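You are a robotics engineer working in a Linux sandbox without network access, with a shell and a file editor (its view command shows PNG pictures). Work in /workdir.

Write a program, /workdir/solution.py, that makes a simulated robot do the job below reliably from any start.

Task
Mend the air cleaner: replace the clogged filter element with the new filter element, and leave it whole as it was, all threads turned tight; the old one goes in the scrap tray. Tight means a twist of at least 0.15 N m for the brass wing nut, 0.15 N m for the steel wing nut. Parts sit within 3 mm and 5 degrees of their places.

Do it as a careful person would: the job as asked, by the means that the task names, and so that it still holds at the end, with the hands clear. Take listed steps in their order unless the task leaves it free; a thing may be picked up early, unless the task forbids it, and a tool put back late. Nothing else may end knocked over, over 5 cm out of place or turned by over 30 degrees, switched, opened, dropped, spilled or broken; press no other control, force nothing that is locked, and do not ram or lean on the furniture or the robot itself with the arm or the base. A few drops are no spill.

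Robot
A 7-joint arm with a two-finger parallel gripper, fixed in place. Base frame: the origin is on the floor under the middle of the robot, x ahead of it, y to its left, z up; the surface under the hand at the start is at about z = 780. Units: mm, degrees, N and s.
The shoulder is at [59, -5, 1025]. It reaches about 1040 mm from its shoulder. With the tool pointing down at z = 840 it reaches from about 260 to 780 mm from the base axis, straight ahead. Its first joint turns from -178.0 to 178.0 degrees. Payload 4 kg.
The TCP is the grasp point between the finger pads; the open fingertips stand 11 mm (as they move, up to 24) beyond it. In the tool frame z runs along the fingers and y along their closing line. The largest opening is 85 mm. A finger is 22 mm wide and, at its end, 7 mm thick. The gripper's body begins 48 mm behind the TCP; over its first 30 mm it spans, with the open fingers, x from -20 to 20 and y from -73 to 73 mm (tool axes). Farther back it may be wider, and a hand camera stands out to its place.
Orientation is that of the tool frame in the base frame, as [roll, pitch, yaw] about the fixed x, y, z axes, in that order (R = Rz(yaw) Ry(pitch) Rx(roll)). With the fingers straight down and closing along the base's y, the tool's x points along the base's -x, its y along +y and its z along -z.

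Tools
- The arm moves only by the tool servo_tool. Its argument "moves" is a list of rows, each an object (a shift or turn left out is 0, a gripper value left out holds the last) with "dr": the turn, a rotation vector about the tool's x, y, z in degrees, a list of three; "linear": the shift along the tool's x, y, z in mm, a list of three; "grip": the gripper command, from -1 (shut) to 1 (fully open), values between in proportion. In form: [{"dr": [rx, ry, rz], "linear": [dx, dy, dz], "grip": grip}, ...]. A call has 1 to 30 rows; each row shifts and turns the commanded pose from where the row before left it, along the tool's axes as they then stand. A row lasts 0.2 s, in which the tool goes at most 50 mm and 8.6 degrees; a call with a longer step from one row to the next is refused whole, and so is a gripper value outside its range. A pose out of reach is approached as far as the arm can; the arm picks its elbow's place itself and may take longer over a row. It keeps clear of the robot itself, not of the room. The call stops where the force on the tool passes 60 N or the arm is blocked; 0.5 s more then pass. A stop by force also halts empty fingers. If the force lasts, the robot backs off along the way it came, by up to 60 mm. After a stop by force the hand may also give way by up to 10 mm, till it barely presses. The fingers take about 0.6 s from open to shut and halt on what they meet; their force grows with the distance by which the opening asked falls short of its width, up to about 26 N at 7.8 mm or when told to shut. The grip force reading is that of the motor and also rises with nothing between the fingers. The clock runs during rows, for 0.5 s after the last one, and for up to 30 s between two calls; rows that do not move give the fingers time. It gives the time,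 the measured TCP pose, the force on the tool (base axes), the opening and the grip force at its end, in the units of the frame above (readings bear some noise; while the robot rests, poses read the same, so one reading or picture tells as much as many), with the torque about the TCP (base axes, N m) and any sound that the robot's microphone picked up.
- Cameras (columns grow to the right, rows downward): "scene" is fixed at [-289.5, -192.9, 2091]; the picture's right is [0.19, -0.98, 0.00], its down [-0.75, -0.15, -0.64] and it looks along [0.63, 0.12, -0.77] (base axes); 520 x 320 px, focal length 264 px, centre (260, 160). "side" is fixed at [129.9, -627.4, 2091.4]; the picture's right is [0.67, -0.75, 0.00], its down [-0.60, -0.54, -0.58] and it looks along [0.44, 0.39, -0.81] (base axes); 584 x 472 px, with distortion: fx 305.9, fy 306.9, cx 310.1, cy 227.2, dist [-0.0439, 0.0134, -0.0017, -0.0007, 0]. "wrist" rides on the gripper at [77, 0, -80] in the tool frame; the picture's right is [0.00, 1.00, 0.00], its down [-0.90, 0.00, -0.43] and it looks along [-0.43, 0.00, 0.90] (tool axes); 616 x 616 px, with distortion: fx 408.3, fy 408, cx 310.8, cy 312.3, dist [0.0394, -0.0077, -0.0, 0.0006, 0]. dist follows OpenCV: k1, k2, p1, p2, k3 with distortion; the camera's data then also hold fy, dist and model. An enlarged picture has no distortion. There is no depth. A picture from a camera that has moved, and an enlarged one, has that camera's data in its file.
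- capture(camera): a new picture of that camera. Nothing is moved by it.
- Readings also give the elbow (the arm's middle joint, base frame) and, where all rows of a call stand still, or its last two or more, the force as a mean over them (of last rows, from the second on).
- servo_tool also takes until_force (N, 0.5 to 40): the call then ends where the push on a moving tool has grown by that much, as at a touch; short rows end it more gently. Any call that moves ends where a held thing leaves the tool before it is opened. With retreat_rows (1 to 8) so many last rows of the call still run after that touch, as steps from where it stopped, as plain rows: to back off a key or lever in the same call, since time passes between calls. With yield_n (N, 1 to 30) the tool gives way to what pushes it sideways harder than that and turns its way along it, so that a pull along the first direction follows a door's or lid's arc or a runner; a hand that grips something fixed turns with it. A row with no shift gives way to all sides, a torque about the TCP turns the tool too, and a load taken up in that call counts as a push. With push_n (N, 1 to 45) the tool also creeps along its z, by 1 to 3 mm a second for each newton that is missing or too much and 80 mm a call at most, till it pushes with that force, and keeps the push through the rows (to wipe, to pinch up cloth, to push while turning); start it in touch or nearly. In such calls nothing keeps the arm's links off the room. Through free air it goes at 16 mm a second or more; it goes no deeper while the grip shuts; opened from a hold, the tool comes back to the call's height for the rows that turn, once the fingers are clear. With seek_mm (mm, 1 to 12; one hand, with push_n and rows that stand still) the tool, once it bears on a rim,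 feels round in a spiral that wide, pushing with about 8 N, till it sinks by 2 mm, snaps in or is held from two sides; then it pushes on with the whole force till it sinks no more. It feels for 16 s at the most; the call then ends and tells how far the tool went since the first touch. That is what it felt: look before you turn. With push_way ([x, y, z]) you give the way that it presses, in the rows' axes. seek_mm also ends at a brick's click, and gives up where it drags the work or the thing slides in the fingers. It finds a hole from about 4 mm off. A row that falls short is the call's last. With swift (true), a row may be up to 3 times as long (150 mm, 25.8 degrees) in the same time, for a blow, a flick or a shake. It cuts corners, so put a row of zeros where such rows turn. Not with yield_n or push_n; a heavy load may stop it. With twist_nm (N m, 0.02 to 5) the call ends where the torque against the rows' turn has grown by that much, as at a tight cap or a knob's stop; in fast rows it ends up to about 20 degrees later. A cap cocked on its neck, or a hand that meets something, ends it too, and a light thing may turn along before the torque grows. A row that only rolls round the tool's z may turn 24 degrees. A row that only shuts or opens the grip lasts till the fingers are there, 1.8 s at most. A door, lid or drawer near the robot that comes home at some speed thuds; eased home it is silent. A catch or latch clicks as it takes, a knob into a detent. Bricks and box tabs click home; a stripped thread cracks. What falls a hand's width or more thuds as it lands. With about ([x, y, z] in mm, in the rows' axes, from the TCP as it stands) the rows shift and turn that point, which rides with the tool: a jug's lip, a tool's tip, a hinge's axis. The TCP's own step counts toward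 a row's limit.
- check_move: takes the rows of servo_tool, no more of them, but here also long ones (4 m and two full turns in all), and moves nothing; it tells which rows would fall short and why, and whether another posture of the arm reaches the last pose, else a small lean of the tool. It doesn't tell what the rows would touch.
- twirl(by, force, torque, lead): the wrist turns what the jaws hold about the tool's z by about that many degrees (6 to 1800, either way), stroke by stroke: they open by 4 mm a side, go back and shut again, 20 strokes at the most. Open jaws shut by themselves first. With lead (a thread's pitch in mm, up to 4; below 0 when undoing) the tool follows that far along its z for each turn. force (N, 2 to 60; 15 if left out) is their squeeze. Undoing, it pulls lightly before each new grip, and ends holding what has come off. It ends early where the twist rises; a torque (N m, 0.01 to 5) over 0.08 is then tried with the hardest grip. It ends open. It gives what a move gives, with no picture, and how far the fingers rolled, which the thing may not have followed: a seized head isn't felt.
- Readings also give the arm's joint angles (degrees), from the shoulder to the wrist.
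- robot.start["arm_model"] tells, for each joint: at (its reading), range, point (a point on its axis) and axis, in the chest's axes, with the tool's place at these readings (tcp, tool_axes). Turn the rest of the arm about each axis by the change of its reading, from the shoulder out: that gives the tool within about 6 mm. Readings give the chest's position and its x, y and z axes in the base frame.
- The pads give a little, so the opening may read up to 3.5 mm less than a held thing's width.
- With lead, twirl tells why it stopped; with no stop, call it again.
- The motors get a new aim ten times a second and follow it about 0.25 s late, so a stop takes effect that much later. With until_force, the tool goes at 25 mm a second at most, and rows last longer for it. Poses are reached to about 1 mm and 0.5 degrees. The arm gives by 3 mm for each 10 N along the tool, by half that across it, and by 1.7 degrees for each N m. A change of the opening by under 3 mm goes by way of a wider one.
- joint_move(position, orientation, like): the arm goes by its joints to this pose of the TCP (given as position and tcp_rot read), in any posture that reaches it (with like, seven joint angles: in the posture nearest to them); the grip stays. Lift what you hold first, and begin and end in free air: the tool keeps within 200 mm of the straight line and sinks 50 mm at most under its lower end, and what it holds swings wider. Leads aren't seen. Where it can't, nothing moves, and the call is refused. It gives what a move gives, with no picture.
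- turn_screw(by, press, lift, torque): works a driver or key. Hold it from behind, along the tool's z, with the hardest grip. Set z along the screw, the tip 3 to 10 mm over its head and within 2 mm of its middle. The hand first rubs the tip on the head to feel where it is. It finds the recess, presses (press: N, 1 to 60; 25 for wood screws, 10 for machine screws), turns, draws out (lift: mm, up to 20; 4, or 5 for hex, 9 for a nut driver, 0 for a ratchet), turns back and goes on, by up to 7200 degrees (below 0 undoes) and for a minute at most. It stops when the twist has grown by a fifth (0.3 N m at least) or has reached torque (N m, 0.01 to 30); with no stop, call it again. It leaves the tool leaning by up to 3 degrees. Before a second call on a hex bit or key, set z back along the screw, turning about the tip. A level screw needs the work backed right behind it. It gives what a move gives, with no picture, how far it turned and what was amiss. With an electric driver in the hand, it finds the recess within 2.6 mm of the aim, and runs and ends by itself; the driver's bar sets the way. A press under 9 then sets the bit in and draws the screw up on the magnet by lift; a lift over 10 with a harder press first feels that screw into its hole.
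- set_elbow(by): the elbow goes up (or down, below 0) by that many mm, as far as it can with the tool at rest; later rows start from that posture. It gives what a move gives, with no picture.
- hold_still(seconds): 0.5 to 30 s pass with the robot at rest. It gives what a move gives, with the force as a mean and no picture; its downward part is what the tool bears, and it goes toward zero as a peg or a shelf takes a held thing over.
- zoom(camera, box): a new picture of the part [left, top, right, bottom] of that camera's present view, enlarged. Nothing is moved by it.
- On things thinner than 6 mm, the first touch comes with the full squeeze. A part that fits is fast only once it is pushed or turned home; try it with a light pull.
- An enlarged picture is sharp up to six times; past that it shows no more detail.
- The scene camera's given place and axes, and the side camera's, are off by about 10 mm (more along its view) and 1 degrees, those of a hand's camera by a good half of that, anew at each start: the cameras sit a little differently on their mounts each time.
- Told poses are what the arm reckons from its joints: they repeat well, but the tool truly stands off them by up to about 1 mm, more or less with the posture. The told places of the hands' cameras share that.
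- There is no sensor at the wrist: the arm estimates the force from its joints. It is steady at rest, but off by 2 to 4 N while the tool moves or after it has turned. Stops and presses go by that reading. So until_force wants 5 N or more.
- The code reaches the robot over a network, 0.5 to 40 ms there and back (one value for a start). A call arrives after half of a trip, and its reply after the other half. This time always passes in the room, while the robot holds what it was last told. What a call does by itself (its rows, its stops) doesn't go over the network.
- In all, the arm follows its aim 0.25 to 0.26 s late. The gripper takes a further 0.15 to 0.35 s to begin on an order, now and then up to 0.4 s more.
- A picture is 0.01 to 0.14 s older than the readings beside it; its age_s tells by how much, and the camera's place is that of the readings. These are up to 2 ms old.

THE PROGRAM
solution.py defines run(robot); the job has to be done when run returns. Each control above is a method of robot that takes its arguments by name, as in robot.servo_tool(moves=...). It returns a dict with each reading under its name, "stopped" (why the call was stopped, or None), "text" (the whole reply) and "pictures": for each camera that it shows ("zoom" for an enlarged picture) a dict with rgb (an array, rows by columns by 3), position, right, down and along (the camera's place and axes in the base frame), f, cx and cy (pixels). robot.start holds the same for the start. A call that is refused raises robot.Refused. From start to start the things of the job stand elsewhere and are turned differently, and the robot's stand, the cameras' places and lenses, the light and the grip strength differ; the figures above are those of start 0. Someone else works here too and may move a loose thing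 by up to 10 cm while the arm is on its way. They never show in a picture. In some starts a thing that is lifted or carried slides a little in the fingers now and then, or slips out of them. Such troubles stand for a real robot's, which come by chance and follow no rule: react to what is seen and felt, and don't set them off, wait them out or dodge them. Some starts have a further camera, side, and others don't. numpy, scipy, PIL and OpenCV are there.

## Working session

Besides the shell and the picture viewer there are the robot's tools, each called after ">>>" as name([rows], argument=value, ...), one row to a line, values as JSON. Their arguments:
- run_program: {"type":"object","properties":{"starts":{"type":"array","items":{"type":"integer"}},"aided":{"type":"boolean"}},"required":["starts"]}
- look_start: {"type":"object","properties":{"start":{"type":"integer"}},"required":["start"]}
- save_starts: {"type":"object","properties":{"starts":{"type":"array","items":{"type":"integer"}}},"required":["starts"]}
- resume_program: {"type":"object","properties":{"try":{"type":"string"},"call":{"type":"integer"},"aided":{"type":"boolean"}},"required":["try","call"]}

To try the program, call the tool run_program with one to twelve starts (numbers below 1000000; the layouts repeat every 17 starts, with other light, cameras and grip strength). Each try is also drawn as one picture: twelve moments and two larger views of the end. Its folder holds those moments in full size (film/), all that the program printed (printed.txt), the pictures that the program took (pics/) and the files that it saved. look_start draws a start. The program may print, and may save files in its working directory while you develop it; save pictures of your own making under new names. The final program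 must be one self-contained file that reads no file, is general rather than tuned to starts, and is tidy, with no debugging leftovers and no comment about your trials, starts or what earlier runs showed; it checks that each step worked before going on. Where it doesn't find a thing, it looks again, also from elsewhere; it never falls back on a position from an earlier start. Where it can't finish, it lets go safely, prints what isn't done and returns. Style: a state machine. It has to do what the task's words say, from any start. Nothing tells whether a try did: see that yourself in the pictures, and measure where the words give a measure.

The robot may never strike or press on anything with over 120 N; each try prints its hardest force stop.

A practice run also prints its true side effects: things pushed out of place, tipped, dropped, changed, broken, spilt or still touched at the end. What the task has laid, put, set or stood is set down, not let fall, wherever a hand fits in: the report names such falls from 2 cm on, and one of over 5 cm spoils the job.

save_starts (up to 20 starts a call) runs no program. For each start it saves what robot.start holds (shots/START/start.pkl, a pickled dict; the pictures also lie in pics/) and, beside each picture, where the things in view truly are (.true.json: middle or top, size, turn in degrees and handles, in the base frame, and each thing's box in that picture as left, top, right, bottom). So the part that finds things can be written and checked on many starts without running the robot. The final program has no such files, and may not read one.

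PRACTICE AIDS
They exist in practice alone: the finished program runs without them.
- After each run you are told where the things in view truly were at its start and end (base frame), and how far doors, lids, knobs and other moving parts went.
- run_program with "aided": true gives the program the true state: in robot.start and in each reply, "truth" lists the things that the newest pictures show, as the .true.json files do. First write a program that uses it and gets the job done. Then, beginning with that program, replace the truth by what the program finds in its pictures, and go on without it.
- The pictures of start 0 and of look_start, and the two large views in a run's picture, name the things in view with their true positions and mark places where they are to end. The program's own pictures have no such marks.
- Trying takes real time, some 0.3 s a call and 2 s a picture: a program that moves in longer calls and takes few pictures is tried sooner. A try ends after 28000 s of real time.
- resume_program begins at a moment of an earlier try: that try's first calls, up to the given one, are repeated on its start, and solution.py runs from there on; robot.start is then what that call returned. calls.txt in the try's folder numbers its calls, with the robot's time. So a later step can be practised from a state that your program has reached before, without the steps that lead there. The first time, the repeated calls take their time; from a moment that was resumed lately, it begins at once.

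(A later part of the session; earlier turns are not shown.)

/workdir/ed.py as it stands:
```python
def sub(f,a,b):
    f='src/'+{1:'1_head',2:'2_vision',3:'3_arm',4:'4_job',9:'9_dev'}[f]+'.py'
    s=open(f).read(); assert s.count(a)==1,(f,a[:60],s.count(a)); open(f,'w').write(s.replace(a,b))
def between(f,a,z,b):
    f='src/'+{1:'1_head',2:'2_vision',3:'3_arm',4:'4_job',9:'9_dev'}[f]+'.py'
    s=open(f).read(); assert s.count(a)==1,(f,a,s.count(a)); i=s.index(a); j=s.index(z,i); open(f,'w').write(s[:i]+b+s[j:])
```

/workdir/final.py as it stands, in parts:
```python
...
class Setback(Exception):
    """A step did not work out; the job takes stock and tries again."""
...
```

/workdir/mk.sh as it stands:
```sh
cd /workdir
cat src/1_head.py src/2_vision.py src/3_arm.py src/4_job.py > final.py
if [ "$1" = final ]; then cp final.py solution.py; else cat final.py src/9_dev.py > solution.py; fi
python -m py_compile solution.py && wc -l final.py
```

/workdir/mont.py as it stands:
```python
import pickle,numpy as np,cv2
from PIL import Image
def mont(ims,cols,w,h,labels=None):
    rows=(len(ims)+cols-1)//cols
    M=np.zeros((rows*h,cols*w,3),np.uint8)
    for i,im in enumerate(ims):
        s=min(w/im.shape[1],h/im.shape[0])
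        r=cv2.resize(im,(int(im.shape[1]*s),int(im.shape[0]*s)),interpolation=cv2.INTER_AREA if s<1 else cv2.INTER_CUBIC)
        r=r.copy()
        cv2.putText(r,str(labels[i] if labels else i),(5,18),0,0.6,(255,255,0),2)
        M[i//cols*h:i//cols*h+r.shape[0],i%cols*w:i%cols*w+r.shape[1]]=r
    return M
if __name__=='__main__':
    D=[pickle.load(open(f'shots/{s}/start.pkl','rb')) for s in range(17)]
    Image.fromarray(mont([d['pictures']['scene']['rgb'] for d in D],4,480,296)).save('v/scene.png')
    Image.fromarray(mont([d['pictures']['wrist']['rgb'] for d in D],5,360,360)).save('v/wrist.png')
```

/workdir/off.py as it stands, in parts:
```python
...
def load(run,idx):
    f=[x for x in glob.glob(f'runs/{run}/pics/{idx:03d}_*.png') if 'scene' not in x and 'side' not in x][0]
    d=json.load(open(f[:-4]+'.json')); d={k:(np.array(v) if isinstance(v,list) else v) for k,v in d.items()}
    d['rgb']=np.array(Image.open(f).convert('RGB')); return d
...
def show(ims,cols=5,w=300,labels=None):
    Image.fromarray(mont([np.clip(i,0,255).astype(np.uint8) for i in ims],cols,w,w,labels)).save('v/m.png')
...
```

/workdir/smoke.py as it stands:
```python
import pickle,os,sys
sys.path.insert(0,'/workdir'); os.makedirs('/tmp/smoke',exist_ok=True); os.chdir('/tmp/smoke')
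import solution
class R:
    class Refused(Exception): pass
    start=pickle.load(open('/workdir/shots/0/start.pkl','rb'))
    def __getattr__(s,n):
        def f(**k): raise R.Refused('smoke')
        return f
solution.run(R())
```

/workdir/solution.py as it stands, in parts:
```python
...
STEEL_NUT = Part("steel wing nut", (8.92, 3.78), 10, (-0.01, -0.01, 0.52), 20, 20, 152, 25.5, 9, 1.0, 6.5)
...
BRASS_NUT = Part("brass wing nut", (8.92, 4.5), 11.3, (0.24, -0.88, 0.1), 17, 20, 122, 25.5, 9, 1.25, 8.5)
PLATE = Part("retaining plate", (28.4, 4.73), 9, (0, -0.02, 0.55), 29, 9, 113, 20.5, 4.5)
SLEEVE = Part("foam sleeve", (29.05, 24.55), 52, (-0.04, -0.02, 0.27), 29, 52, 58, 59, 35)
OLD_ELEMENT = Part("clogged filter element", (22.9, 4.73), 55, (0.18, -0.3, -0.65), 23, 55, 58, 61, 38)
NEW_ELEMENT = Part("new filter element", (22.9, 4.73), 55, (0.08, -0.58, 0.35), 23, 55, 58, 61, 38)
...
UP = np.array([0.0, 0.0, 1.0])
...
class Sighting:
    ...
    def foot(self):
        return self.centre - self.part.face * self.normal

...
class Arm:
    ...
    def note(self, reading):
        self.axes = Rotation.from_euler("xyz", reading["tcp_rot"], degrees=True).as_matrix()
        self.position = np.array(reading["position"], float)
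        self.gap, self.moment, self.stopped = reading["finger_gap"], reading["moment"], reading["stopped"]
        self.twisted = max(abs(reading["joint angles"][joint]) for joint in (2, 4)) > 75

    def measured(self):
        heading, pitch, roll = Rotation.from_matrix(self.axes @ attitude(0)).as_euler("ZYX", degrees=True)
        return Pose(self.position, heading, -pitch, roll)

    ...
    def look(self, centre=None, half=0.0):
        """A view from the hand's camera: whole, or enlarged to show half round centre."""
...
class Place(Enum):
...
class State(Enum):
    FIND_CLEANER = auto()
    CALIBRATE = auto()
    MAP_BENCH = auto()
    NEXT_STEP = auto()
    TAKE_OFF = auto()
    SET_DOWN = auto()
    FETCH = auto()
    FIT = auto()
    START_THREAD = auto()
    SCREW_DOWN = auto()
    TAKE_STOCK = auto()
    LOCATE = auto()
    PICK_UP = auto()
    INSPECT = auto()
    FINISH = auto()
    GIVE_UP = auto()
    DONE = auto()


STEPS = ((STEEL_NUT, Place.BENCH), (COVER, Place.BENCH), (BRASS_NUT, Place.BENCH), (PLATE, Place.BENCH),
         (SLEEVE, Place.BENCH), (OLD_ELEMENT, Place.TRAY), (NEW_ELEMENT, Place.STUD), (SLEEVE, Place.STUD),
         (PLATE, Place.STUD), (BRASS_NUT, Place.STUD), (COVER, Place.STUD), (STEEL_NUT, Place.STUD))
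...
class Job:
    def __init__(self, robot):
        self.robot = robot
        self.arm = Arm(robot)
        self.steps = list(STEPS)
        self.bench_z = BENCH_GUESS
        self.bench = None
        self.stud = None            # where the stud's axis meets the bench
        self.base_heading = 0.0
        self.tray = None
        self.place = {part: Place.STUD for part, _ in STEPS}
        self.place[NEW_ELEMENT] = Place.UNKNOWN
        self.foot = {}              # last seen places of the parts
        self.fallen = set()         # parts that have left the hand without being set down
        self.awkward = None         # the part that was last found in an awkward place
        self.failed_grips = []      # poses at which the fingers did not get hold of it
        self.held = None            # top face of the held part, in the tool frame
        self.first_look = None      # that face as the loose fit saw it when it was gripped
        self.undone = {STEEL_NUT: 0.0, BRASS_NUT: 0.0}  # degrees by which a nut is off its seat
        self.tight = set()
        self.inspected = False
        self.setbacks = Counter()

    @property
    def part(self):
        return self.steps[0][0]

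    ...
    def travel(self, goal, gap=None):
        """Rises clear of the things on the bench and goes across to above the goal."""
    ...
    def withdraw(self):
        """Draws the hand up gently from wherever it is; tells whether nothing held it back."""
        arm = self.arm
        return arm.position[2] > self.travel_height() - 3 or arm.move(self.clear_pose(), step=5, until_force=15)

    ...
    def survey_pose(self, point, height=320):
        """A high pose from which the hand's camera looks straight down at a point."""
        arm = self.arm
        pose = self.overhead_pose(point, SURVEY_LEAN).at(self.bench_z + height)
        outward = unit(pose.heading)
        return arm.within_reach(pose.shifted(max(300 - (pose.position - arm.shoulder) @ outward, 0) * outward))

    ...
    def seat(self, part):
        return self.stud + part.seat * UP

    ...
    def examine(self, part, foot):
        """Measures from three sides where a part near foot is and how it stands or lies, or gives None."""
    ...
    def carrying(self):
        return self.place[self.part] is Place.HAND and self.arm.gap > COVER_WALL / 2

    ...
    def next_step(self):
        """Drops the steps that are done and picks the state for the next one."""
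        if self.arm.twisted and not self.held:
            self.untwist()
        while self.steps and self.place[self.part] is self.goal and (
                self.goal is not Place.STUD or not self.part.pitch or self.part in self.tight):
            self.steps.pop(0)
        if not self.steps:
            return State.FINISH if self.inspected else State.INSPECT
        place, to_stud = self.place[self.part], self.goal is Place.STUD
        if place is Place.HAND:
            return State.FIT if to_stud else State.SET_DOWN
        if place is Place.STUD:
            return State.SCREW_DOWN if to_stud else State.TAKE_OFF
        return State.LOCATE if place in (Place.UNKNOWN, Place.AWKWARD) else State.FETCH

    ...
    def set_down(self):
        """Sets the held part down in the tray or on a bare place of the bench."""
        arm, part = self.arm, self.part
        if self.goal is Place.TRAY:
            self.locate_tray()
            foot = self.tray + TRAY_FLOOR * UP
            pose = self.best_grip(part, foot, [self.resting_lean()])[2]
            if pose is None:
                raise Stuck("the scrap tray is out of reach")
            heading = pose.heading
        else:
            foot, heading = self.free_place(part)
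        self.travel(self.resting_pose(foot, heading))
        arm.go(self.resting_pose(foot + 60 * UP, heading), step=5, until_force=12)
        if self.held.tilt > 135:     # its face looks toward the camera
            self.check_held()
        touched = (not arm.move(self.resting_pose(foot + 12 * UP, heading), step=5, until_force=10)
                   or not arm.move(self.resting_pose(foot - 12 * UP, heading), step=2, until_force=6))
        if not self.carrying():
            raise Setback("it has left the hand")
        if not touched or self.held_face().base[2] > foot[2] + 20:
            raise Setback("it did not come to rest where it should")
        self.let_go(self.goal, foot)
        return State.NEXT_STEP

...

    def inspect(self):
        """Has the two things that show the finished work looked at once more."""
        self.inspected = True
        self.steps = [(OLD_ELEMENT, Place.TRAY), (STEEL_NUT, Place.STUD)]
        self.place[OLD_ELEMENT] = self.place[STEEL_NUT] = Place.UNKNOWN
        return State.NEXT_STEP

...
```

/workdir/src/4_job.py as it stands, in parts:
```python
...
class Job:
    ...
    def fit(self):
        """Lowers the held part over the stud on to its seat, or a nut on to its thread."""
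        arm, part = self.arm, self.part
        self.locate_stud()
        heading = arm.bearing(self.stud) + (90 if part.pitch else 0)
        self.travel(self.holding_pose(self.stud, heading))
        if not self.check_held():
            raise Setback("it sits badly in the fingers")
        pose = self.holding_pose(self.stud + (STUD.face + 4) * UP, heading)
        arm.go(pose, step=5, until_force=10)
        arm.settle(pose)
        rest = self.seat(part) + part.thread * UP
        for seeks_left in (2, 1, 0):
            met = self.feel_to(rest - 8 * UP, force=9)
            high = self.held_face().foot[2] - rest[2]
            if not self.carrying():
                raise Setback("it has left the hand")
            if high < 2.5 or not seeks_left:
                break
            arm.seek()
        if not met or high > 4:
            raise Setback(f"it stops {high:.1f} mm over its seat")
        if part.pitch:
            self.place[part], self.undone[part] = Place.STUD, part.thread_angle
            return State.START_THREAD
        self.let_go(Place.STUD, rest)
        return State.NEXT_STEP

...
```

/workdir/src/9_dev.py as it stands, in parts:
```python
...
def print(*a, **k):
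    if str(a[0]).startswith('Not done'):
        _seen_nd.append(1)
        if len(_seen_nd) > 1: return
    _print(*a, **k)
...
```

>>> run_program(starts=[206,207,208,209,210,211,212,213,214,215,216,217])

```text
start 206: the program ran to its end; ended at 1052 s after 575 calls; force stops 0; side effects: none; picture: runs/045_start206/film.png
truly, at the start (base frame, mm): new filter element middle [665.0, -178.0, 807.0], turned 143.0 degrees; red cover middle [566.0, -283.0, 885.0], turned -135.0 degrees; steel wing nut middle [566.0, -283.0, 942.0], turned -135.0 degrees; air scrap top [424.0, -410.0, 784.0], turned -135.0 degrees
truly, at the end (base frame, mm): new filter element middle [566.0, -283.0, 865.0], turned 131.0 degrees; red cover middle [567.0, -284.0, 885.0], turned -135.0 degrees; steel wing nut middle [566.0, -283.0, 942.0], turned -163.0 degrees; clogged filter element middle [425.0, -407.0, 811.0], turned -154.0 degrees; air scrap top [424.0, -410.0, 784.0], turned -135.0 degrees; air cleaner housing middle [566.0, -283.0, 861.0], turned -135.0 degrees; scrap tray middle [424.0, -410.0, 795.0], turned -135.0 degrees; clay plant pot middle [827.0, -403.0, 850.0], turned -135.0 degrees; clay plant pot middle [665.0, -566.0, 850.0], turned -135.0 degrees
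The brass wing nut is tight at 0.61 N m.
Setback with the steel wing nut: it stops -2.3 mm over its seat.
The steel wing nut is tight at 0.49 N m.
Done: the new element is in, both nuts are tight and the old element is in the scrap tray.

start 207: the program ran to its end; ended at 1064 s after 586 calls; force stops 0; side effects: none; picture: runs/045_start207/film.png
truly, at the start (base frame, mm): new filter element middle [402.0, -265.0, 807.0], turned 45.0 degrees; red cover middle [495.0, -353.0, 885.0], turned -135.0 degrees; steel wing nut middle [495.0, -353.0, 942.0], turned -135.0 degrees; air scrap top [354.0, -481.0, 784.0], turned -135.0 degrees
truly, at the end (base frame, mm): new filter element middle [495.0, -353.0, 865.0], turned 44.0 degrees; red cover middle [494.0, -354.0, 885.0], turned -135.0 degrees; steel wing nut middle [495.0, -354.0, 942.0], turned 177.0 degrees; clogged filter element middle [349.0, -473.0, 811.0], turned -156.0 degrees; air scrap top [354.0, -481.0, 784.0], turned -135.0 degrees; air cleaner housing middle [495.0, -354.0, 861.0], turned -135.0 degrees; scrap tray middle [354.0, -481.0, 795.0], turned -135.0 degrees; clay plant pot middle [757.0, -474.0, 850.0], turned -135.0 degrees; clay plant pot middle [594.0, -636.0, 850.0], turned -135.0 degrees
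Setback with the foam sleeve: it is not where it was.
The brass wing nut is tight at 0.63 N m.
The steel wing nut is tight at 0.74 N m.
Done: the new element is in, both nuts are tight and the old element is in the scrap tray.

start 208: the program ran to its end; ended at 560 s after 322 calls; force stops 0; side effects: none; picture: runs/045_start208/film.png
truly, at the start (base frame, mm): new filter element middle [561.0, -74.0, 807.0], turned -140.0 degrees; red cover middle [460.0, -389.0, 885.0], turned -135.0 degrees; steel wing nut middle [460.0, -389.0, 942.0], turned -135.0 degrees; air scrap top [318.0, -516.0, 784.0], turned -135.0 degrees
truly, at the end (base frame, mm): new filter element middle [561.0, -74.0, 807.0], turned -140.0 degrees; red cover middle [371.0, -301.0, 827.0], turned -135.0 degrees; steel wing nut middle [454.0, -240.0, 790.0], turned 151.0 degrees; air scrap top [318.0, -516.0, 784.0], turned -135.0 degrees; scrap tray middle [318.0, -516.0, 795.0], turned -135.0 degrees; air cleaner housing middle [460.0, -389.0, 861.0], turned -135.0 degrees; clay plant pot middle [559.0, -672.0, 850.0], turned -135.0 degrees; plant saucer middle [368.0, -863.0, 794.0], turned -135.0 degrees
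Setback with the foam sleeve: it is not where it was.
Stuck: the foam sleeve was not found.
Not done: the foam sleeve to the bench.
Not done: the clogged filter element to the tray.
Not done: the new filter element to the stud.
Not done: the foam sleeve to the stud.
Not done: the retaining plate to the stud.
Not done: the brass wing nut to the stud.
Not done: the red cover to the stud.
Not done: the steel wing nut to the stud.

start 209: the program ran to its end; ended at 1087 s after 612 calls; force stops 0; side effects: none; picture: runs/045_start209/film.png
truly, at the start (base frame, mm): new filter element middle [578.0, -178.0, 807.0], turned -56.0 degrees; red cover middle [495.0, -424.0, 885.0], turned -135.0 degrees; steel wing nut middle [495.0, -424.0, 942.0], turned -135.0 degrees; air scrap top [354.0, -551.0, 784.0], turned -135.0 degrees; air cleaner housing middle [495.0, -424.0, 861.0], turned -135.0 degrees
truly, at the end (base frame, mm): new filter element middle [495.0, -425.0, 865.0], turned -82.0 degrees; red cover middle [494.0, -425.0, 885.0], turned -134.0 degrees; steel wing nut middle [495.0, -424.0, 942.0], turned 1.0 degrees; clogged filter element middle [354.0, -548.0, 811.0], turned -152.0 degrees; air scrap top [354.0, -551.0, 784.0], turned -135.0 degrees; air cleaner housing middle [495.0, -424.0, 861.0], turned -135.0 degrees; scrap tray middle [354.0, -551.0, 795.0], turned -135.0 degrees; clay plant pot middle [757.0, -544.0, 850.0], turned -135.0 degrees; clay plant pot middle [594.0, -707.0, 850.0], turned -135.0 degrees
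The brass wing nut is tight at 0.81 N m.
The steel wing nut is tight at 0.62 N m.
Done: the new element is in, both nuts are tight and the old element is in the scrap tray.

start 210: the program ran to its end; ended at 1156 s after 683 calls; force stops 0; side effects: none; picture: runs/045_start210/film.png
truly, at the start (base frame, mm): new filter element middle [538.0, -136.0, 807.0], turned -173.0 degrees; red cover middle [424.0, -353.0, 885.0], turned -135.0 degrees; steel wing nut middle [424.0, -353.0, 942.0], turned -135.0 degrees; air scrap top [283.0, -481.0, 784.0], turned -135.0 degrees; scrap tray middle [283.0, -481.0, 795.0], turned -135.0 degrees
truly, at the end (base frame, mm): new filter element middle [424.0, -353.0, 865.0], turned 159.0 degrees; red cover middle [423.0, -353.0, 885.0], turned -129.0 degrees; steel wing nut middle [424.0, -353.0, 942.0], turned -179.0 degrees; clogged filter element middle [276.0, -477.0, 811.0], turned 159.0 degrees; air scrap top [283.0, -481.0, 784.0], turned -135.0 degrees; air cleaner housing middle [424.0, -353.0, 861.0], turned -135.0 degrees; scrap tray middle [283.0, -481.0, 795.0], turned -135.0 degrees; clay plant pot middle [686.0, -474.0, 850.0], turned -135.0 degrees; clay plant pot middle [523.0, -636.0, 850.0], turned -135.0 degrees
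Setback with the clogged filter element: a move was stopped in row 11: the held thing left the tool.
The brass wing nut is tight at 0.64 N m.
The steel wing nut is tight at 0.52 N m.
Done: the new element is in, both nuts are tight and the old element is in the scrap tray.

start 211: the program ran to its end; ended at 1047 s after 609 calls; force stops 0; side effects: none; picture: runs/045_start211/film.png
truly, at the start (base frame, mm): new filter element middle [673.0, -237.0, 807.0], turned 38.0 degrees; red cover middle [495.0, -353.0, 885.0], turned -135.0 degrees; steel wing nut middle [495.0, -353.0, 942.0], turned -135.0 degrees; air scrap top [354.0, -481.0, 784.0], turned -135.0 degrees
truly, at the end (base frame, mm): new filter element middle [496.0, -354.0, 865.0], turned 20.0 degrees; red cover middle [496.0, -354.0, 885.0], turned -136.0 degrees; steel wing nut middle [495.0, -354.0, 942.0], turned -163.0 degrees; clogged filter element middle [349.0, -475.0, 811.0], turned -155.0 degrees; air scrap top [354.0, -481.0, 784.0], turned -135.0 degrees; air cleaner housing middle [495.0, -354.0, 861.0], turned -135.0 degrees; scrap tray middle [354.0, -481.0, 795.0], turned -135.0 degrees; clay plant pot middle [757.0, -474.0, 850.0], turned -135.0 degrees; clay plant pot middle [594.0, -636.0, 850.0], turned -135.0 degrees
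The brass wing nut is tight at 0.76 N m.
The steel wing nut is tight at 0.36 N m.
Done: the new element is in, both nuts are tight and the old element is in the scrap tray.

start 212: the program ran to its end; ended at 1333 s after 843 calls; force stops 0; side effects: none; picture: runs/045_start212/film.png
truly, at the start (base frame, mm): new filter element middle [613.0, -297.0, 807.0], turned 37.0 degrees; red cover middle [530.0, -460.0, 885.0], turned -135.0 degrees; steel wing nut middle [530.0, -460.0, 942.0], turned -135.0 degrees; air scrap top [389.0, -587.0, 784.0], turned -135.0 degrees
truly, at the end (base frame, mm): new filter element middle [531.0, -460.0, 865.0], turned 21.0 degrees; red cover middle [531.0, -460.0, 885.0], turned -134.0 degrees; steel wing nut middle [530.0, -459.0, 942.0], turned 4.0 degrees; clogged filter element middle [382.0, -581.0, 811.0], turned -152.0 degrees; air scrap top [389.0, -587.0, 784.0], turned -135.0 degrees; air cleaner housing middle [530.0, -459.0, 861.0], turned -135.0 degrees; scrap tray middle [389.0, -587.0, 795.0], turned -135.0 degrees; clay plant pot middle [792.0, -580.0, 850.0], turned -135.0 degrees; clay plant pot middle [629.0, -742.0, 850.0], turned -135.0 degrees
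The brass wing nut is tight at 0.43 N m.
The steel wing nut is tight at 0.56 N m.
Done: the new element is in, both nuts are tight and the old element is in the scrap tray.

start 213: the program ran to its end; ended at 1085 s after 623 calls; force stops 0; side effects: none; picture: runs/045_start213/film.png
truly, at the start (base frame, mm): new filter element middle [396.0, -181.0, 807.0], turned -17.0 degrees; red cover middle [495.0, -283.0, 885.0], turned -135.0 degrees; steel wing nut middle [495.0, -283.0, 942.0], turned -135.0 degrees; air scrap top [354.0, -410.0, 784.0], turned -135.0 degrees; scrap tray middle [354.0, -410.0, 795.0], turned -135.0 degrees
truly, at the end (base frame, mm): new filter element middle [494.0, -282.0, 865.0], turned -19.0 degrees; red cover middle [494.0, -282.0, 885.0], turned -139.0 degrees; steel wing nut middle [495.0, -283.0, 942.0], turned -161.0 degrees; clogged filter element middle [354.0, -408.0, 811.0], turned -157.0 degrees; air scrap top [354.0, -410.0, 784.0], turned -135.0 degrees; air cleaner housing middle [495.0, -283.0, 861.0], turned -135.0 degrees; scrap tray middle [354.0, -410.0, 795.0], turned -135.0 degrees; clay plant pot middle [757.0, -403.0, 850.0], turned -135.0 degrees; clay plant pot middle [594.0, -566.0, 850.0], turned -135.0 degrees
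Setback with the brass wing nut: a move was stopped in row 2: the held thing left the tool.
The brass wing nut is tight at 0.53 N m.
The steel wing nut is tight at 0.52 N m.
Done: the new element is in, both nuts are tight and the old element is in the scrap tray.

start 214: the program ran to its end; ended at 1051 s after 564 calls; force stops 0; side effects: none; picture: runs/045_start214/film.png
truly, at the start (base frame, mm): new filter element middle [697.0, -227.0, 807.0], turned 78.0 degrees; red cover middle [530.0, -389.0, 885.0], turned -135.0 degrees; steel wing nut middle [530.0, -389.0, 942.0], turned -135.0 degrees; air scrap top [389.0, -516.0, 784.0], turned -135.0 degrees; air cleaner housing middle [530.0, -389.0, 861.0], turned -135.0 degrees
truly, at the end (base frame, mm): new filter element middle [531.0, -390.0, 865.0], turned 65.0 degrees; red cover middle [532.0, -390.0, 885.0], turned -136.0 degrees; steel wing nut middle [531.0, -389.0, 942.0], turned -163.0 degrees; clogged filter element middle [381.0, -509.0, 811.0], turned -153.0 degrees; air scrap top [389.0, -516.0, 784.0], turned -135.0 degrees; air cleaner housing middle [531.0, -389.0, 861.0], turned -135.0 degrees; scrap tray middle [389.0, -516.0, 795.0], turned -135.0 degrees; clay plant pot middle [792.0, -509.0, 850.0], turned -135.0 degrees; clay plant pot middle [629.0, -672.0, 850.0], turned -135.0 degrees
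The brass wing nut is tight at 0.53 N m.
The steel wing nut is tight at 0.35 N m.
Done: the new element is in, both nuts are tight and the old element is in the scrap tray.

start 215: the program ran to its end; ended at 1038 s after 555 calls; force stops 0; side effects: none; picture: runs/045_start215/film.png
truly, at the start (base frame, mm): new filter element middle [515.0, -58.0, 807.0], turned 168.0 degrees; red cover middle [530.0, -247.0, 885.0], turned -135.0 degrees; steel wing nut middle [530.0, -247.0, 942.0], turned -135.0 degrees; air scrap top [389.0, -375.0, 784.0], turned -135.0 degrees; air cleaner housing middle [530.0, -247.0, 861.0], turned -135.0 degrees; scrap tray middle [389.0, -375.0, 795.0], turned -135.0 degrees
truly, at the end (base frame, mm): new filter element middle [530.0, -248.0, 865.0], turned 148.0 degrees; red cover middle [529.0, -247.0, 885.0], turned -133.0 degrees; steel wing nut middle [530.0, -247.0, 942.0], turned -152.0 degrees; clogged filter element middle [392.0, -376.0, 811.0], turned -156.0 degrees; air scrap top [389.0, -375.0, 784.0], turned -135.0 degrees; air cleaner housing middle [530.0, -247.0, 861.0], turned -135.0 degrees; scrap tray middle [389.0, -375.0, 795.0], turned -135.0 degrees; clay plant pot middle [792.0, -368.0, 850.0], turned -135.0 degrees; clay plant pot middle [629.0, -530.0, 850.0], turned -135.0 degrees
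The brass wing nut is tight at 0.39 N m.
The steel wing nut is tight at 0.33 N m.
Done: the new element is in, both nuts are tight and the old element is in the scrap tray.

start 216: the program ran to its end; ended at 1110 s after 642 calls; force stops 0; side effects: none; picture: runs/045_start216/film.png
truly, at the start (base frame, mm): new filter element middle [802.0, -181.0, 807.0], turned -88.0 degrees; red cover middle [566.0, -283.0, 885.0], turned -135.0 degrees; steel wing nut middle [566.0, -283.0, 942.0], turned -135.0 degrees; air scrap top [424.0, -410.0, 784.0], turned -135.0 degrees
truly, at the end (base frame, mm): new filter element middle [565.0, -283.0, 865.0], turned -106.0 degrees; red cover middle [567.0, -283.0, 885.0], turned -134.0 degrees; steel wing nut middle [566.0, -283.0, 942.0], turned -157.0 degrees; clogged filter element middle [424.0, -408.0, 811.0], turned -154.0 degrees; air scrap top [424.0, -410.0, 784.0], turned -135.0 degrees; air cleaner housing middle [566.0, -283.0, 861.0], turned -135.0 degrees; scrap tray middle [424.0, -410.0, 795.0], turned -135.0 degrees; clay plant pot middle [827.0, -403.0, 850.0], turned -135.0 degrees; clay plant pot middle [665.0, -566.0, 850.0], turned -135.0 degrees
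Setback with the new filter element: it is not where it was.
The brass wing nut is tight at 0.59 N m.
The steel wing nut is tight at 0.60 N m.
Done: the new element is in, both nuts are tight and the old element is in the scrap tray.

start 217: the program ran to its end; ended at 1174 s after 620 calls; force stops 0; side effects: none; picture: runs/045_start217/film.png
truly, at the start (base frame, mm): new filter element middle [736.0, -269.0, 807.0], turned 28.0 degrees; red cover middle [601.0, -318.0, 885.0], turned -135.0 degrees; steel wing nut middle [601.0, -318.0, 942.0], turned -135.0 degrees; air scrap top [460.0, -445.0, 784.0], turned -135.0 degrees
truly, at the end (base frame, mm): new filter element middle [601.0, -318.0, 865.0], turned 14.0 degrees; red cover middle [602.0, -317.0, 885.0], turned -136.0 degrees; steel wing nut middle [601.0, -318.0, 942.0], turned -155.0 degrees; clogged filter element middle [459.0, -445.0, 811.0], turned -153.0 degrees; air scrap top [460.0, -445.0, 784.0], turned -135.0 degrees; air cleaner housing middle [601.0, -318.0, 861.0], turned -135.0 degrees; scrap tray middle [460.0, -445.0, 795.0], turned -135.0 degrees; clay plant pot middle [863.0, -438.0, 850.0], turned -135.0 degrees; clay plant pot middle [700.0, -601.0, 850.0], turned -135.0 degrees
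Setback with the new filter element: it stops -0.3 mm over its seat.
The brass wing nut is tight at 0.42 N m.
Setback with the red cover: it stops 5.3 mm over its seat.
Setback with the red cover: it stops 4.7 mm over its seat.
The steel wing nut is tight at 0.48 N m.
Done: the new element is in, both nuts are tight and the old element is in the scrap tray.
```

```bash
cd /workdir && ls runs/045_start208/pics | grep png | tail -62 | tr '\n' ' '; cat off.py | head -40
```

```text
226_wrist.png 229_zoom.png 235_zoom.png 239_zoom.png 244_zoom.png 246_zoom.png 248_zoom.png 250_wrist.png 253_zoom.png 255_zoom.png 257_zoom.png 259_zoom.png 261_zoom.png 263_zoom.png 265_zoom.png 267_zoom.png 269_zoom.png 271_zoom.png 273_zoom.png 275_zoom.png 278_wrist.png 280_zoom.png 282_zoom.png 284_zoom.png 286_zoom.png 288_zoom.png 290_zoom.png 292_zoom.png 294_zoom.png 296_zoom.png 298_wrist.png 301_zoom.png 303_zoom.png 305_zoom.png 307_zoom.png 309_zoom.png 311_zoom.png 313_zoom.png 315_zoom.png 317_zoom.png 319_wrist.png 322_zoom.png 324_zoom.png 326_zoom.png 328_zoom.png 330_zoom.png 332_zoom.png 334_wrist.png 336_zoom.png 338_zoom.png 340_zoom.png 342_zoom.png 344_zoom.png 347_zoom.png 349_wrist.png 351_zoom.png 353_zoom.png 355_zoom.png 357_wrist.png 359_zoom.png 361_zoom.png 363_zoom.png import json,glob,pickle,numpy as np
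from PIL import Image
from mont import mont
from final import *
np.set_printoptions(precision=2,suppress=True,linewidth=190)
def load(run,idx):
    f=[x for x in glob.glob(f'runs/{run}/pics/{idx:03d}_*.png') if 'scene' not in x and 'side' not in x][0]
    d=json.load(open(f[:-4]+'.json')); d={k:(np.array(v) if isinstance(v,list) else v) for k,v in d.items()}
    d['rgb']=np.array(Image.open(f).convert('RGB')); return d
def toolpose(run,pic,start):
    d=pickle.load(open(f'shots/{start}/start.pkl','rb')); w=d['pictures']['wrist']
    R0=Rotation.from_euler('xyz',d['tcp_rot'],degrees=True).as_matrix()
    A=lambda p: np.array([p['right'],p['down'],p['along']]).T
    R=A(pic)@A(w).T@R0
    return pic['position']-R@((w['position']-d['position'])@R0),R
def show(ims,cols=5,w=300,labels=None):
    Image.fromarray(mont([np.clip(i,0,255).astype(np.uint8) for i in ims],cols,w,w,labels)).save('v/m.png')
def picfile(run,n):
    fs=sorted((f for f in glob.glob(f'runs/{run}/pics/*.png') if not f.split('/')[-1].startswith('000_')),key=lambda f:int(f.split('/')[-1].split('_')[0]))
    return fs[n-1]
def pic(run,n):
    f=picfile(run,n)
    d=json.load(open(f[:-4]+'.json')); d={k:(np.array(v) if isinstance(v,list) else v) for k,v in d.items()}
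    d['rgb']=np.array(Image.open(f).convert('RGB')); return d
```

```bash
cd /workdir && python - <<'E'
from off import *
ids=[226,229,235,239,244,246,248,250]
show([load('045_start208',i)['rgb'] for i in ids],4,320,[str(i) for i in ids])
E
```

```text
(no output)
```

View /workdir/v/m.png

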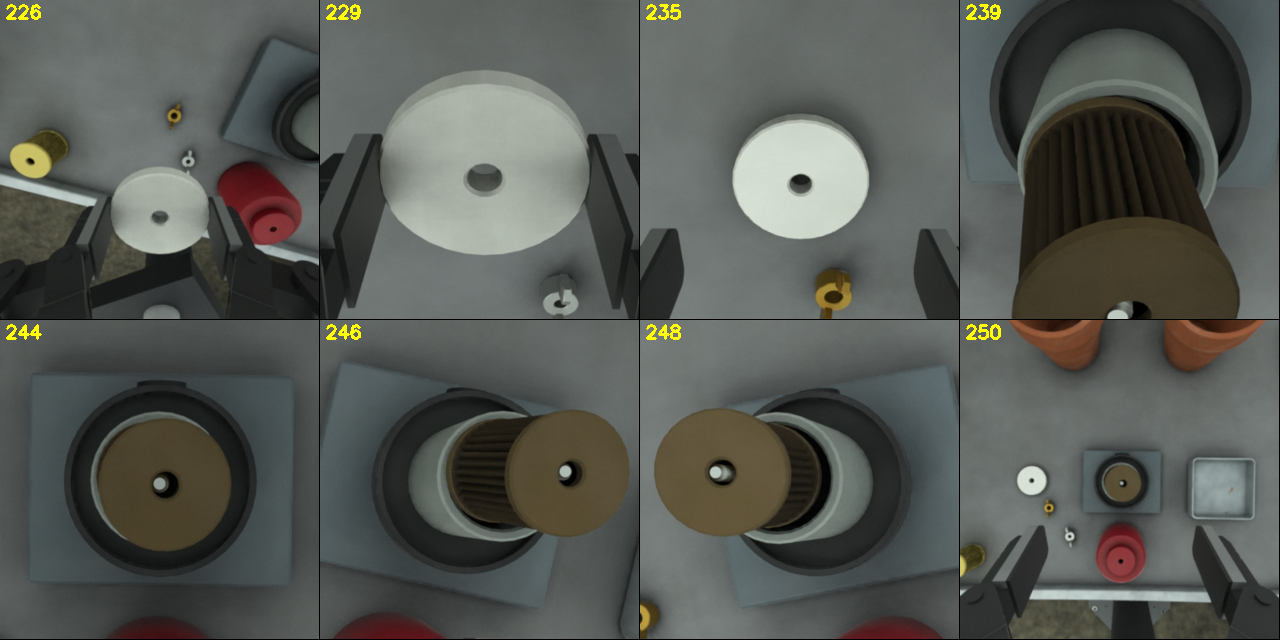

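```bash
cd /workdir && ls runs/045_start208/pics | grep png | tail -74 | head -12 | tr '\n' ' '; python - <<'E'
from off import *
import glob
ids=sorted(int(f.split('/')[-1][:3]) for f in glob.glob('runs/045_start208/pics/*.png'))
ids=[i for i in ids if i<226][-8:]
show([load('045_start208',i)['rgb'] for i in ids],4,320,[str(i) for i in ids])
E
awk '$1>=180 && $1<=215' runs/045_start208/calls.txt | tr '\n' ';'
```

```text
133_wrist.png 136_zoom.png 142_zoom.png 145_zoom.png 148_zoom.png 153_zoom.png 200_zoom.png 205_wrist.png 208_zoom.png 213_zoom.png 218_zoom.png 222_zoom.png 180 386.3 s servo_tool;181 388.1 s servo_tool;182 388.1 s zoom;183 389.5 s servo_tool;184 391.2 s servo_tool;185 392.8 s servo_tool;186 392.8 s zoom;187 395.8 s servo_tool;188 396.7 s servo_tool;189 399.2 s servo_tool;190 399.3 s capture;191 400.8 s servo_tool;192 406.4 s servo_tool;193 406.4 s zoom;194 410.8 s servo_tool;195 413.0 s servo_tool;196 414.5 s servo_tool;197 415.6 s servo_tool;198 415.6 s zoom;199 417.4 s servo_tool;200 419.8 s servo_tool;201 422.1 s servo_tool;202 422.1 s zoom;203 422.8 s servo_tool;204 425.1 s servo_tool;205 425.8 s servo_tool;206 427.2 s servo_tool;207 427.2 s zoom;208 428.6 s servo_tool;209 428.7 s zoom;210 430.4 s servo_tool;211 430.4 s zoom;212 431.9 s servo_tool;213 432.0 s capture;214 433.7 s servo_tool;215 433.7 s zoom;
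```

View /workdir/v/m.png

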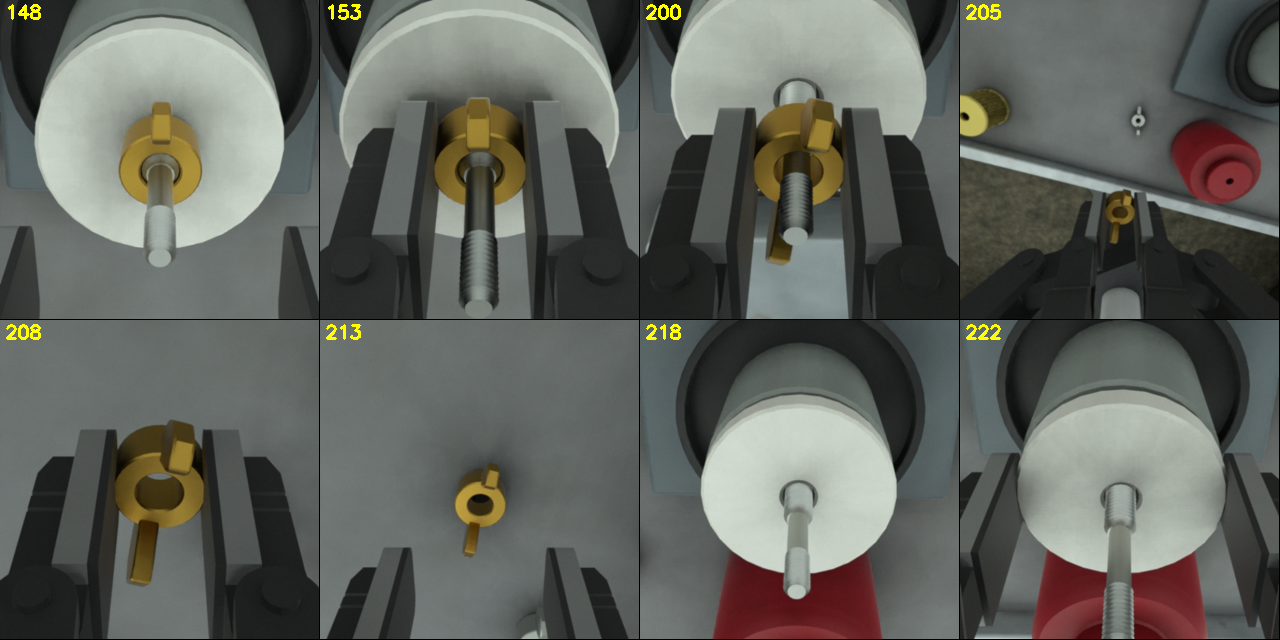

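```bash
cd /workdir && sh mk.sh && cat >> solution.py <<'E'

def _HOOK(job, n):
    if n == 'TAKE_STOCK' or n == 'FIT': return State.DONE
E
python smoke.py | tail -1
```

```text
1726 final.py
calls 11 pics 0 cpu 1
```

>>> run_program(starts=[208], aided=true)

```text
start 208: the program ran to its end; ended at 513 s after 252 calls; force stops 0; side effects: air element is still touched; picture: runs/046_start208/film.png
truly, at the start (base frame, mm): new filter element middle [561.0, -74.0, 807.0], turned -140.0 degrees; red cover middle [460.0, -389.0, 885.0], turned -135.0 degrees; steel wing nut middle [460.0, -389.0, 942.0], turned -135.0 degrees; air scrap top [318.0, -516.0, 784.0], turned -135.0 degrees
truly, at the end (base frame, mm): new filter element middle [560.0, -74.0, 833.0], turned -140.0 degrees; foam sleeve middle [574.0, -286.0, 806.0], turned -120.0 degrees; white retaining plate middle [478.0, -203.0, 784.0], turned -117.0 degrees; red cover middle [370.0, -300.0, 827.0], turned -135.0 degrees; steel wing nut middle [310.0, -384.0, 790.0], turned 123.0 degrees; clogged filter element middle [321.0, -515.0, 811.0], turned -154.0 degrees; air scrap top [318.0, -516.0, 784.0], turned -135.0 degrees; pot of mint middle [691.0, -21.0, 871.0], turned -129.0 degrees; pot of mint middle [835.0, -166.0, 870.0], turned -159.0 degrees; air cleaner housing middle [460.0, -389.0, 861.0], turned -135.0 degrees; pot of thyme middle [886.0, 165.0, 848.0], turned -144.0 degrees
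calls 252 pics 53 cpu 21
```

```bash
cd /workdir && cat > e5.py <<'E'
from ed import *
sub(4,'''    PICK_UP = auto()
''','''    PICK_UP = auto()
    CHECK_ELEMENT = auto()
''')
sub(4,'''        self.inspected = False
        self.setbacks = Counter()
''','''        self.element_in_doubt = False
        self.inspected = False
        self.setbacks = Counter()
''')
sub(4,'''        place, to_stud = self.place[self.part], self.goal is Place.STUD
''','''        if self.element_in_doubt and not self.held and self.place[PLATE] is Place.BENCH:
            return State.CHECK_ELEMENT
        place, to_stud = self.place[self.part], self.goal is Place.STUD
''')
sub(4,'''        arm, part = self.arm, self.part
        if self.carrying() and self.withdraw() and self.carrying():
''','''        arm, part = self.arm, self.part
        self.element_in_doubt |= part in (SLEEVE, PLATE)
        if self.carrying() and self.withdraw() and self.carrying():
''')
sub(4,'''    def inspect(self):
''','''    def check_element(self):
        """Looks whether the element on the stud has ridden up on the sleeve; if so, both have to come off."""
        self.element_in_doubt = False
        for element in (OLD_ELEMENT, NEW_ELEMENT):
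            if self.place[element] is Place.STUD:
                seen = self.examine(element, self.seat(element) + SLEEVE.face / 2 * UP)
                if seen and seen.foot[2] > self.seat(element)[2] + 12:
                    self.place[element], self.foot[element] = Place.ASTRAY, seen.foot
                    self.steps = [(element, Place.BENCH), *STEPS[STEPS.index((SLEEVE, Place.BENCH)):]]
        return State.NEXT_STEP

    def inspect(self):
''')
E
python e5.py && sh mk.sh && ls runs/046_start208/st_* | tr '\n' ' ' && python - <<'E'
import base64,glob
f=sorted(glob.glob('/workdir/runs/046_start208/st_*_TAKE_OFF.z'),key=lambda s:int(s.split('st_')[-1].split('_')[0]))[-2]
print(f)
open('/workdir/solution.py','a').write(f'''
_RESUME={base64.b64encode(open(f,'rb').read())!r}
_RESUME_CALL=198
_once=[]
def _HOOK(job,n):
    if n=='TAKE_OFF' and not _once:
        _once.append(1); job.element_in_doubt=False; job.arm.note(job.robot.start); job.arm.aim=job.arm.measured()
        job.foot[PLATE]=job.arm.position*[1,1,0]+[0,0,job.bench_z]; job.foot[STEEL_NUT]=np.array([454,-240,job.bench_z])
        job.travel(job.survey_pose(job.stud)); job.arm.look()
        for k,v in job.robot.T.items():
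            if 'brass' in k: job.foot[BRASS_NUT]=np.array([*v[0],job.bench_z])
        print(job.part.name,[v for k,v in job.robot.T.items() if 'clogged' in k])
    if n=='FETCH' and job.part is PLATE: return State.DONE
''')
E
python smoke.py | tail -3
```

```text
1742 final.py
runs/046_start208/st_104_SET_DOWN.z runs/046_start208/st_115_TAKE_OFF.z runs/046_start208/st_168_SET_DOWN.z runs/046_start208/st_179_TAKE_OFF.z runs/046_start208/st_188_SET_DOWN.z runs/046_start208/st_199_TAKE_OFF.z runs/046_start208/st_209_SET_DOWN.z runs/046_start208/st_220_TAKE_OFF.z runs/046_start208/st_229_SET_DOWN.z runs/046_start208/st_240_FETCH.z runs/046_start208/st_252_FIT.z runs/046_start208/st_35_TAKE_OFF.z runs/046_start208/st_84_SET_DOWN.z runs/046_start208/st_95_TAKE_OFF.z /workdir/runs/046_start208/st_199_TAKE_OFF.z
Setback with the foam sleeve: smoke.
Not done: the foam sleeve to the bench.
calls 209 pics 0 cpu 1
```

>>> resume_program(try="045_start208", call=198, aided=true)

```text
start 208: the program ran to its end; ended at 616 s after 130 calls; force stops 0; side effects: none; picture: runs/047_start208/film.png
truly, at the start (base frame, mm): new filter element middle [561.0, -74.0, 807.0], turned -140.0 degrees; red cover middle [460.0, -389.0, 885.0], turned -135.0 degrees; steel wing nut middle [460.0, -389.0, 942.0], turned -135.0 degrees; air scrap top [318.0, -516.0, 784.0], turned -135.0 degrees
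truly, at the end (base frame, mm): new filter element middle [460.0, -389.0, 865.0], turned 109.0 degrees; foam sleeve middle [460.0, -389.0, 864.0], turned -134.0 degrees; white retaining plate middle [586.0, -263.0, 784.0], turned -118.0 degrees; red cover middle [371.0, -301.0, 827.0], turned -135.0 degrees; brass wing nut middle [523.0, -250.0, 790.0], turned -44.0 degrees; steel wing nut middle [454.0, -240.0, 790.0], turned 151.0 degrees; clogged filter element middle [320.0, -515.0, 811.0], turned -149.0 degrees; air scrap top [318.0, -516.0, 784.0], turned -135.0 degrees; air cleaner housing middle [460.0, -389.0, 861.0], turned -135.0 degrees; scrap tray middle [318.0, -516.0, 795.0], turned -135.0 degrees; clay plant pot middle [721.0, -509.0, 850.0], turned -135.0 degrees; clay plant pot middle [559.0, -672.0, 850.0], turned -135.0 degrees; pot of mint middle [835.0, -166.0, 870.0], turned -159.0 degrees; pot of mint middle [691.0, -21.0, 871.0], turned -129.0 degrees
foam sleeve [([461.0, -389.0], 885.0, -132.0, 8)]
Setback with the foam sleeve: it is not where it was.
calls 328 pics 37 cpu 6
```

```bash
cd /workdir && rm -rf src_v7; cp -r src src_v7; cat > solution.py <<'E'
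def run(robot):
    for c in ('wrist', 'scene'):
        r = robot.capture(camera=c)
        print(c, r['position'], r['finger_gap'], [(t['name'][:7], t['centre'], t['tilt']) for t in r.get('truth', []) if 'centre' in t and any(k in t['name'] for k in ('clogged', 'plate', 'sleeve'))])
E
```

```text
(no output)
```

>>> resume_program(try="045_start208", call=187, aided=true)

```text
start 208: the program crashed; ended at 396 s after 1 calls; force stops 0; side effects: air plate is still touched; picture: runs/048_start208/film.png
truly, at the start (base frame, mm): new filter element middle [561.0, -74.0, 807.0], turned -140.0 degrees; red cover middle [460.0, -389.0, 885.0], turned -135.0 degrees; steel wing nut middle [460.0, -389.0, 942.0], turned -135.0 degrees; air scrap top [318.0, -516.0, 784.0], turned -135.0 degrees
truly, at the end (base frame, mm): new filter element middle [561.0, -74.0, 807.0], turned -140.0 degrees; foam sleeve middle [460.0, -389.0, 864.0], turned -135.0 degrees; white retaining plate middle [460.0, -389.0, 953.0], turned -135.0 degrees; red cover middle [371.0, -301.0, 827.0], turned -135.0 degrees; brass wing nut middle [523.0, -250.0, 790.0], turned -44.0 degrees; steel wing nut middle [454.0, -240.0, 790.0], turned 151.0 degrees; clogged filter element middle [460.0, -389.0, 922.0], turned -135.0 degrees; air scrap top [318.0, -516.0, 784.0], turned -135.0 degrees; air cleaner housing middle [460.0, -389.0, 861.0], turned -135.0 degrees; scrap tray middle [318.0, -516.0, 795.0], turned -135.0 degrees; clay plant pot middle [721.0, -509.0, 850.0], turned -135.0 degrees; clay plant pot middle [559.0, -672.0, 850.0], turned -135.0 degrees; pot of mint middle [835.0, -166.0, 870.0], turned -159.0 degrees; pot of mint middle [691.0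, -21.0, 871.0], turned -129.0 degrees
Traceback (most recent call last):
  File "solution.py", line 4, in run
    print(c, r['position'], r['finger_gap'], [(t['name'][:7], t['centre'], t['tilt']) for t in r.get('truth', []) if 'centre' in t and any(k in t['name'] for k in ('clogged', 'plate', 'sleeve'))])
             ~^^^^^^^^^^^^
KeyError: 'position'
```

>>> resume_program(try="045_start208", call=198, aided=true)

```text
start 208: the program crashed; ended at 416 s after 1 calls; force stops 0; side effects: none; picture: runs/049_start208/film.png
truly, at the start (base frame, mm): new filter element middle [561.0, -74.0, 807.0], turned -140.0 degrees; red cover middle [460.0, -389.0, 885.0], turned -135.0 degrees; steel wing nut middle [460.0, -389.0, 942.0], turned -135.0 degrees; air scrap top [318.0, -516.0, 784.0], turned -135.0 degrees
truly, at the end (base frame, mm): new filter element middle [561.0, -74.0, 807.0], turned -140.0 degrees; foam sleeve middle [461.0, -389.0, 864.0], turned -134.0 degrees; white retaining plate middle [586.0, -263.0, 784.0], turned -118.0 degrees; red cover middle [371.0, -301.0, 827.0], turned -135.0 degrees; brass wing nut middle [523.0, -250.0, 790.0], turned -44.0 degrees; steel wing nut middle [454.0, -240.0, 790.0], turned 151.0 degrees; clogged filter element middle [461.0, -389.0, 916.0], turned -132.0 degrees; air scrap top [318.0, -516.0, 784.0], turned -135.0 degrees; air cleaner housing middle [460.0, -389.0, 861.0], turned -135.0 degrees; pot of mint middle [835.0, -166.0, 870.0], turned -159.0 degrees; pot of mint middle [691.0, -21.0, 871.0], turned -129.0 degrees; clay plant pot middle [721.0, -509.0, 850.0], turned -135.0 degrees; scrap tray middle [318.0, -516.0, 795.0], turned -135.0 degrees; pot of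 mint middle [976.0, -299.0, 878.0], turned -155.0 degrees; clay plant pot middle [559.0, -672.0, 850.0], turned -135.0 degrees
Traceback (most recent call last):
  File "solution.py", line 4, in run
    print(c, r['position'], r['finger_gap'], [(t['name'][:7], t['centre'], t['tilt']) for t in r.get('truth', []) if 'centre' in t and any(k in t['name'] for k in ('clogged', 'plate', 'sleeve'))])
             ~^^^^^^^^^^^^
KeyError: 'position'
```

```bash
cd /workdir && sh mk.sh final
```

```text
1742 final.py
```

```bash
cd /workdir && python - <<'E'
for r in ('045_start212','045_start211'):
    L=[l.split() for l in open(f'runs/{r}/calls.txt')]
    out=[];n=0;t0=0
    for l in L:
        if l[3]=='servo_tool': n+=1
        else:
            if n>14: out.append(f'{l[0]}:{n}({float(l[1])-t0:.0f}s)')
            n=0;t0=float(l[1])
    print(r,' '.join(out))
E
cat > e6.py <<'E'
from ed import *
sub(4,'''        if not met or high > 4:
            raise Setback(f"it stops {high:.1f} mm over its seat")
''','''        if high > 4:
            raise Setback(f"it stops {high:.1f} mm over its seat")
        if high < -5 and not met:
            raise Setback("its seat was not felt")
''')
E
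python e6.py; python - <<'E'
from off import *
import glob
ids=sorted(int(f.split('/')[-1][:3]) for f in glob.glob('runs/045_start212/pics/*.png')); print(ids[20:])
E
```

```text
045_start212 85:41(146s) 168:40(149s) 563:242(301s) 824:222(274s)
045_start211 81:37(110s) 160:36(111s) 464:151(214s) 590:89(157s)
[48, 52, 111, 115, 119, 124, 128, 132, 137, 141, 147, 150, 153, 157, 205, 210, 213, 218, 223, 227, 231, 234, 240, 244, 248, 253, 256, 261, 265, 269, 274, 277, 282, 285, 289, 293, 297, 299, 304, 307, 311, 315, 319, 321, 327, 330, 334, 338, 342, 344, 349, 352, 355, 360, 364, 366, 616, 619, 622, 627, 631, 634, 639, 642, 645, 649, 653, 655, 882, 885, 887, 889, 892, 894, 897, 899, 901]
```

```bash
cd /workdir && python - <<'E'
for r,a,b in (('045_start212',600,824),('045_start211',500,590)):
    L=[l.split() for l in open(f'runs/{r}/calls.txt')]
    t=[float(l[1]) for l in L]
    print(r,' '.join('%.0f'%(10*(t[i]-t[i-1])) for i in range(a,b)))
E
```

```text
045_start212 0 12 17 7 35 13 8 49 16 39 7 7 7 7 7 8 13 7 7 7 7 7 7 14 11 41 18 44 7 8 7 7 7 7 15 7 8 7 7 7 7 13 7 44 18 43 8 7 7 7 7 7 15 7 8 7 7 7 7 13 61 14 40 7 7 8 7 7 7 13 7 7 7 7 8 7 13 7 43 13 44 7 7 7 7 7 8 15 7 7 7 7 7 8 13 59 13 44 7 7 8 7 7 7 13 7 7 8 7 7 7 13 7 44 13 39 8 7 7 7 7 7 13 7 8 7 7 7 7 18 9 42 18 42 7 8 7 7 7 7 15 7 7 8 7 7 7 11 59 13 41 7 8 7 7 7 7 13 7 7 7 8 7 7 11 9 41 17 37 7 7 8 7 7 7 15 7 8 7 7 7 7 13 61 11 15 7 8 7 7 7 7 7 7 7 8 7 7 7 7 41 19 7 7 8 7 7 7 7 8 7 7 7 7 21 7 7 7 7 8 7 11 11 0
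045_start211 11 17 7 36 13 7 52 13 43 48 19 35 43 18 35 48 18 35 43 17 35 41 16 43 41 19 35 44 21 43 49 18 35 43 14 7 7 7 7 8 7 7 7 7 8 7 7 9 7 15 45 19 7 8 7 7 8 8 9 7 7 7 7 8 7 7 7 45 19 7 7 7 8 7 7 7 8 7 7 7 18 7 7 7 7 8 7 11 11 0
```

```bash
cd /workdir && sh mk.sh final && python smoke.py | tail -1 && cmp final.py solution.py && rm -rf src_v8 && cp -r src src_v8
```

```text
1744 final.py
Not done: the steel wing nut to the stud.
```

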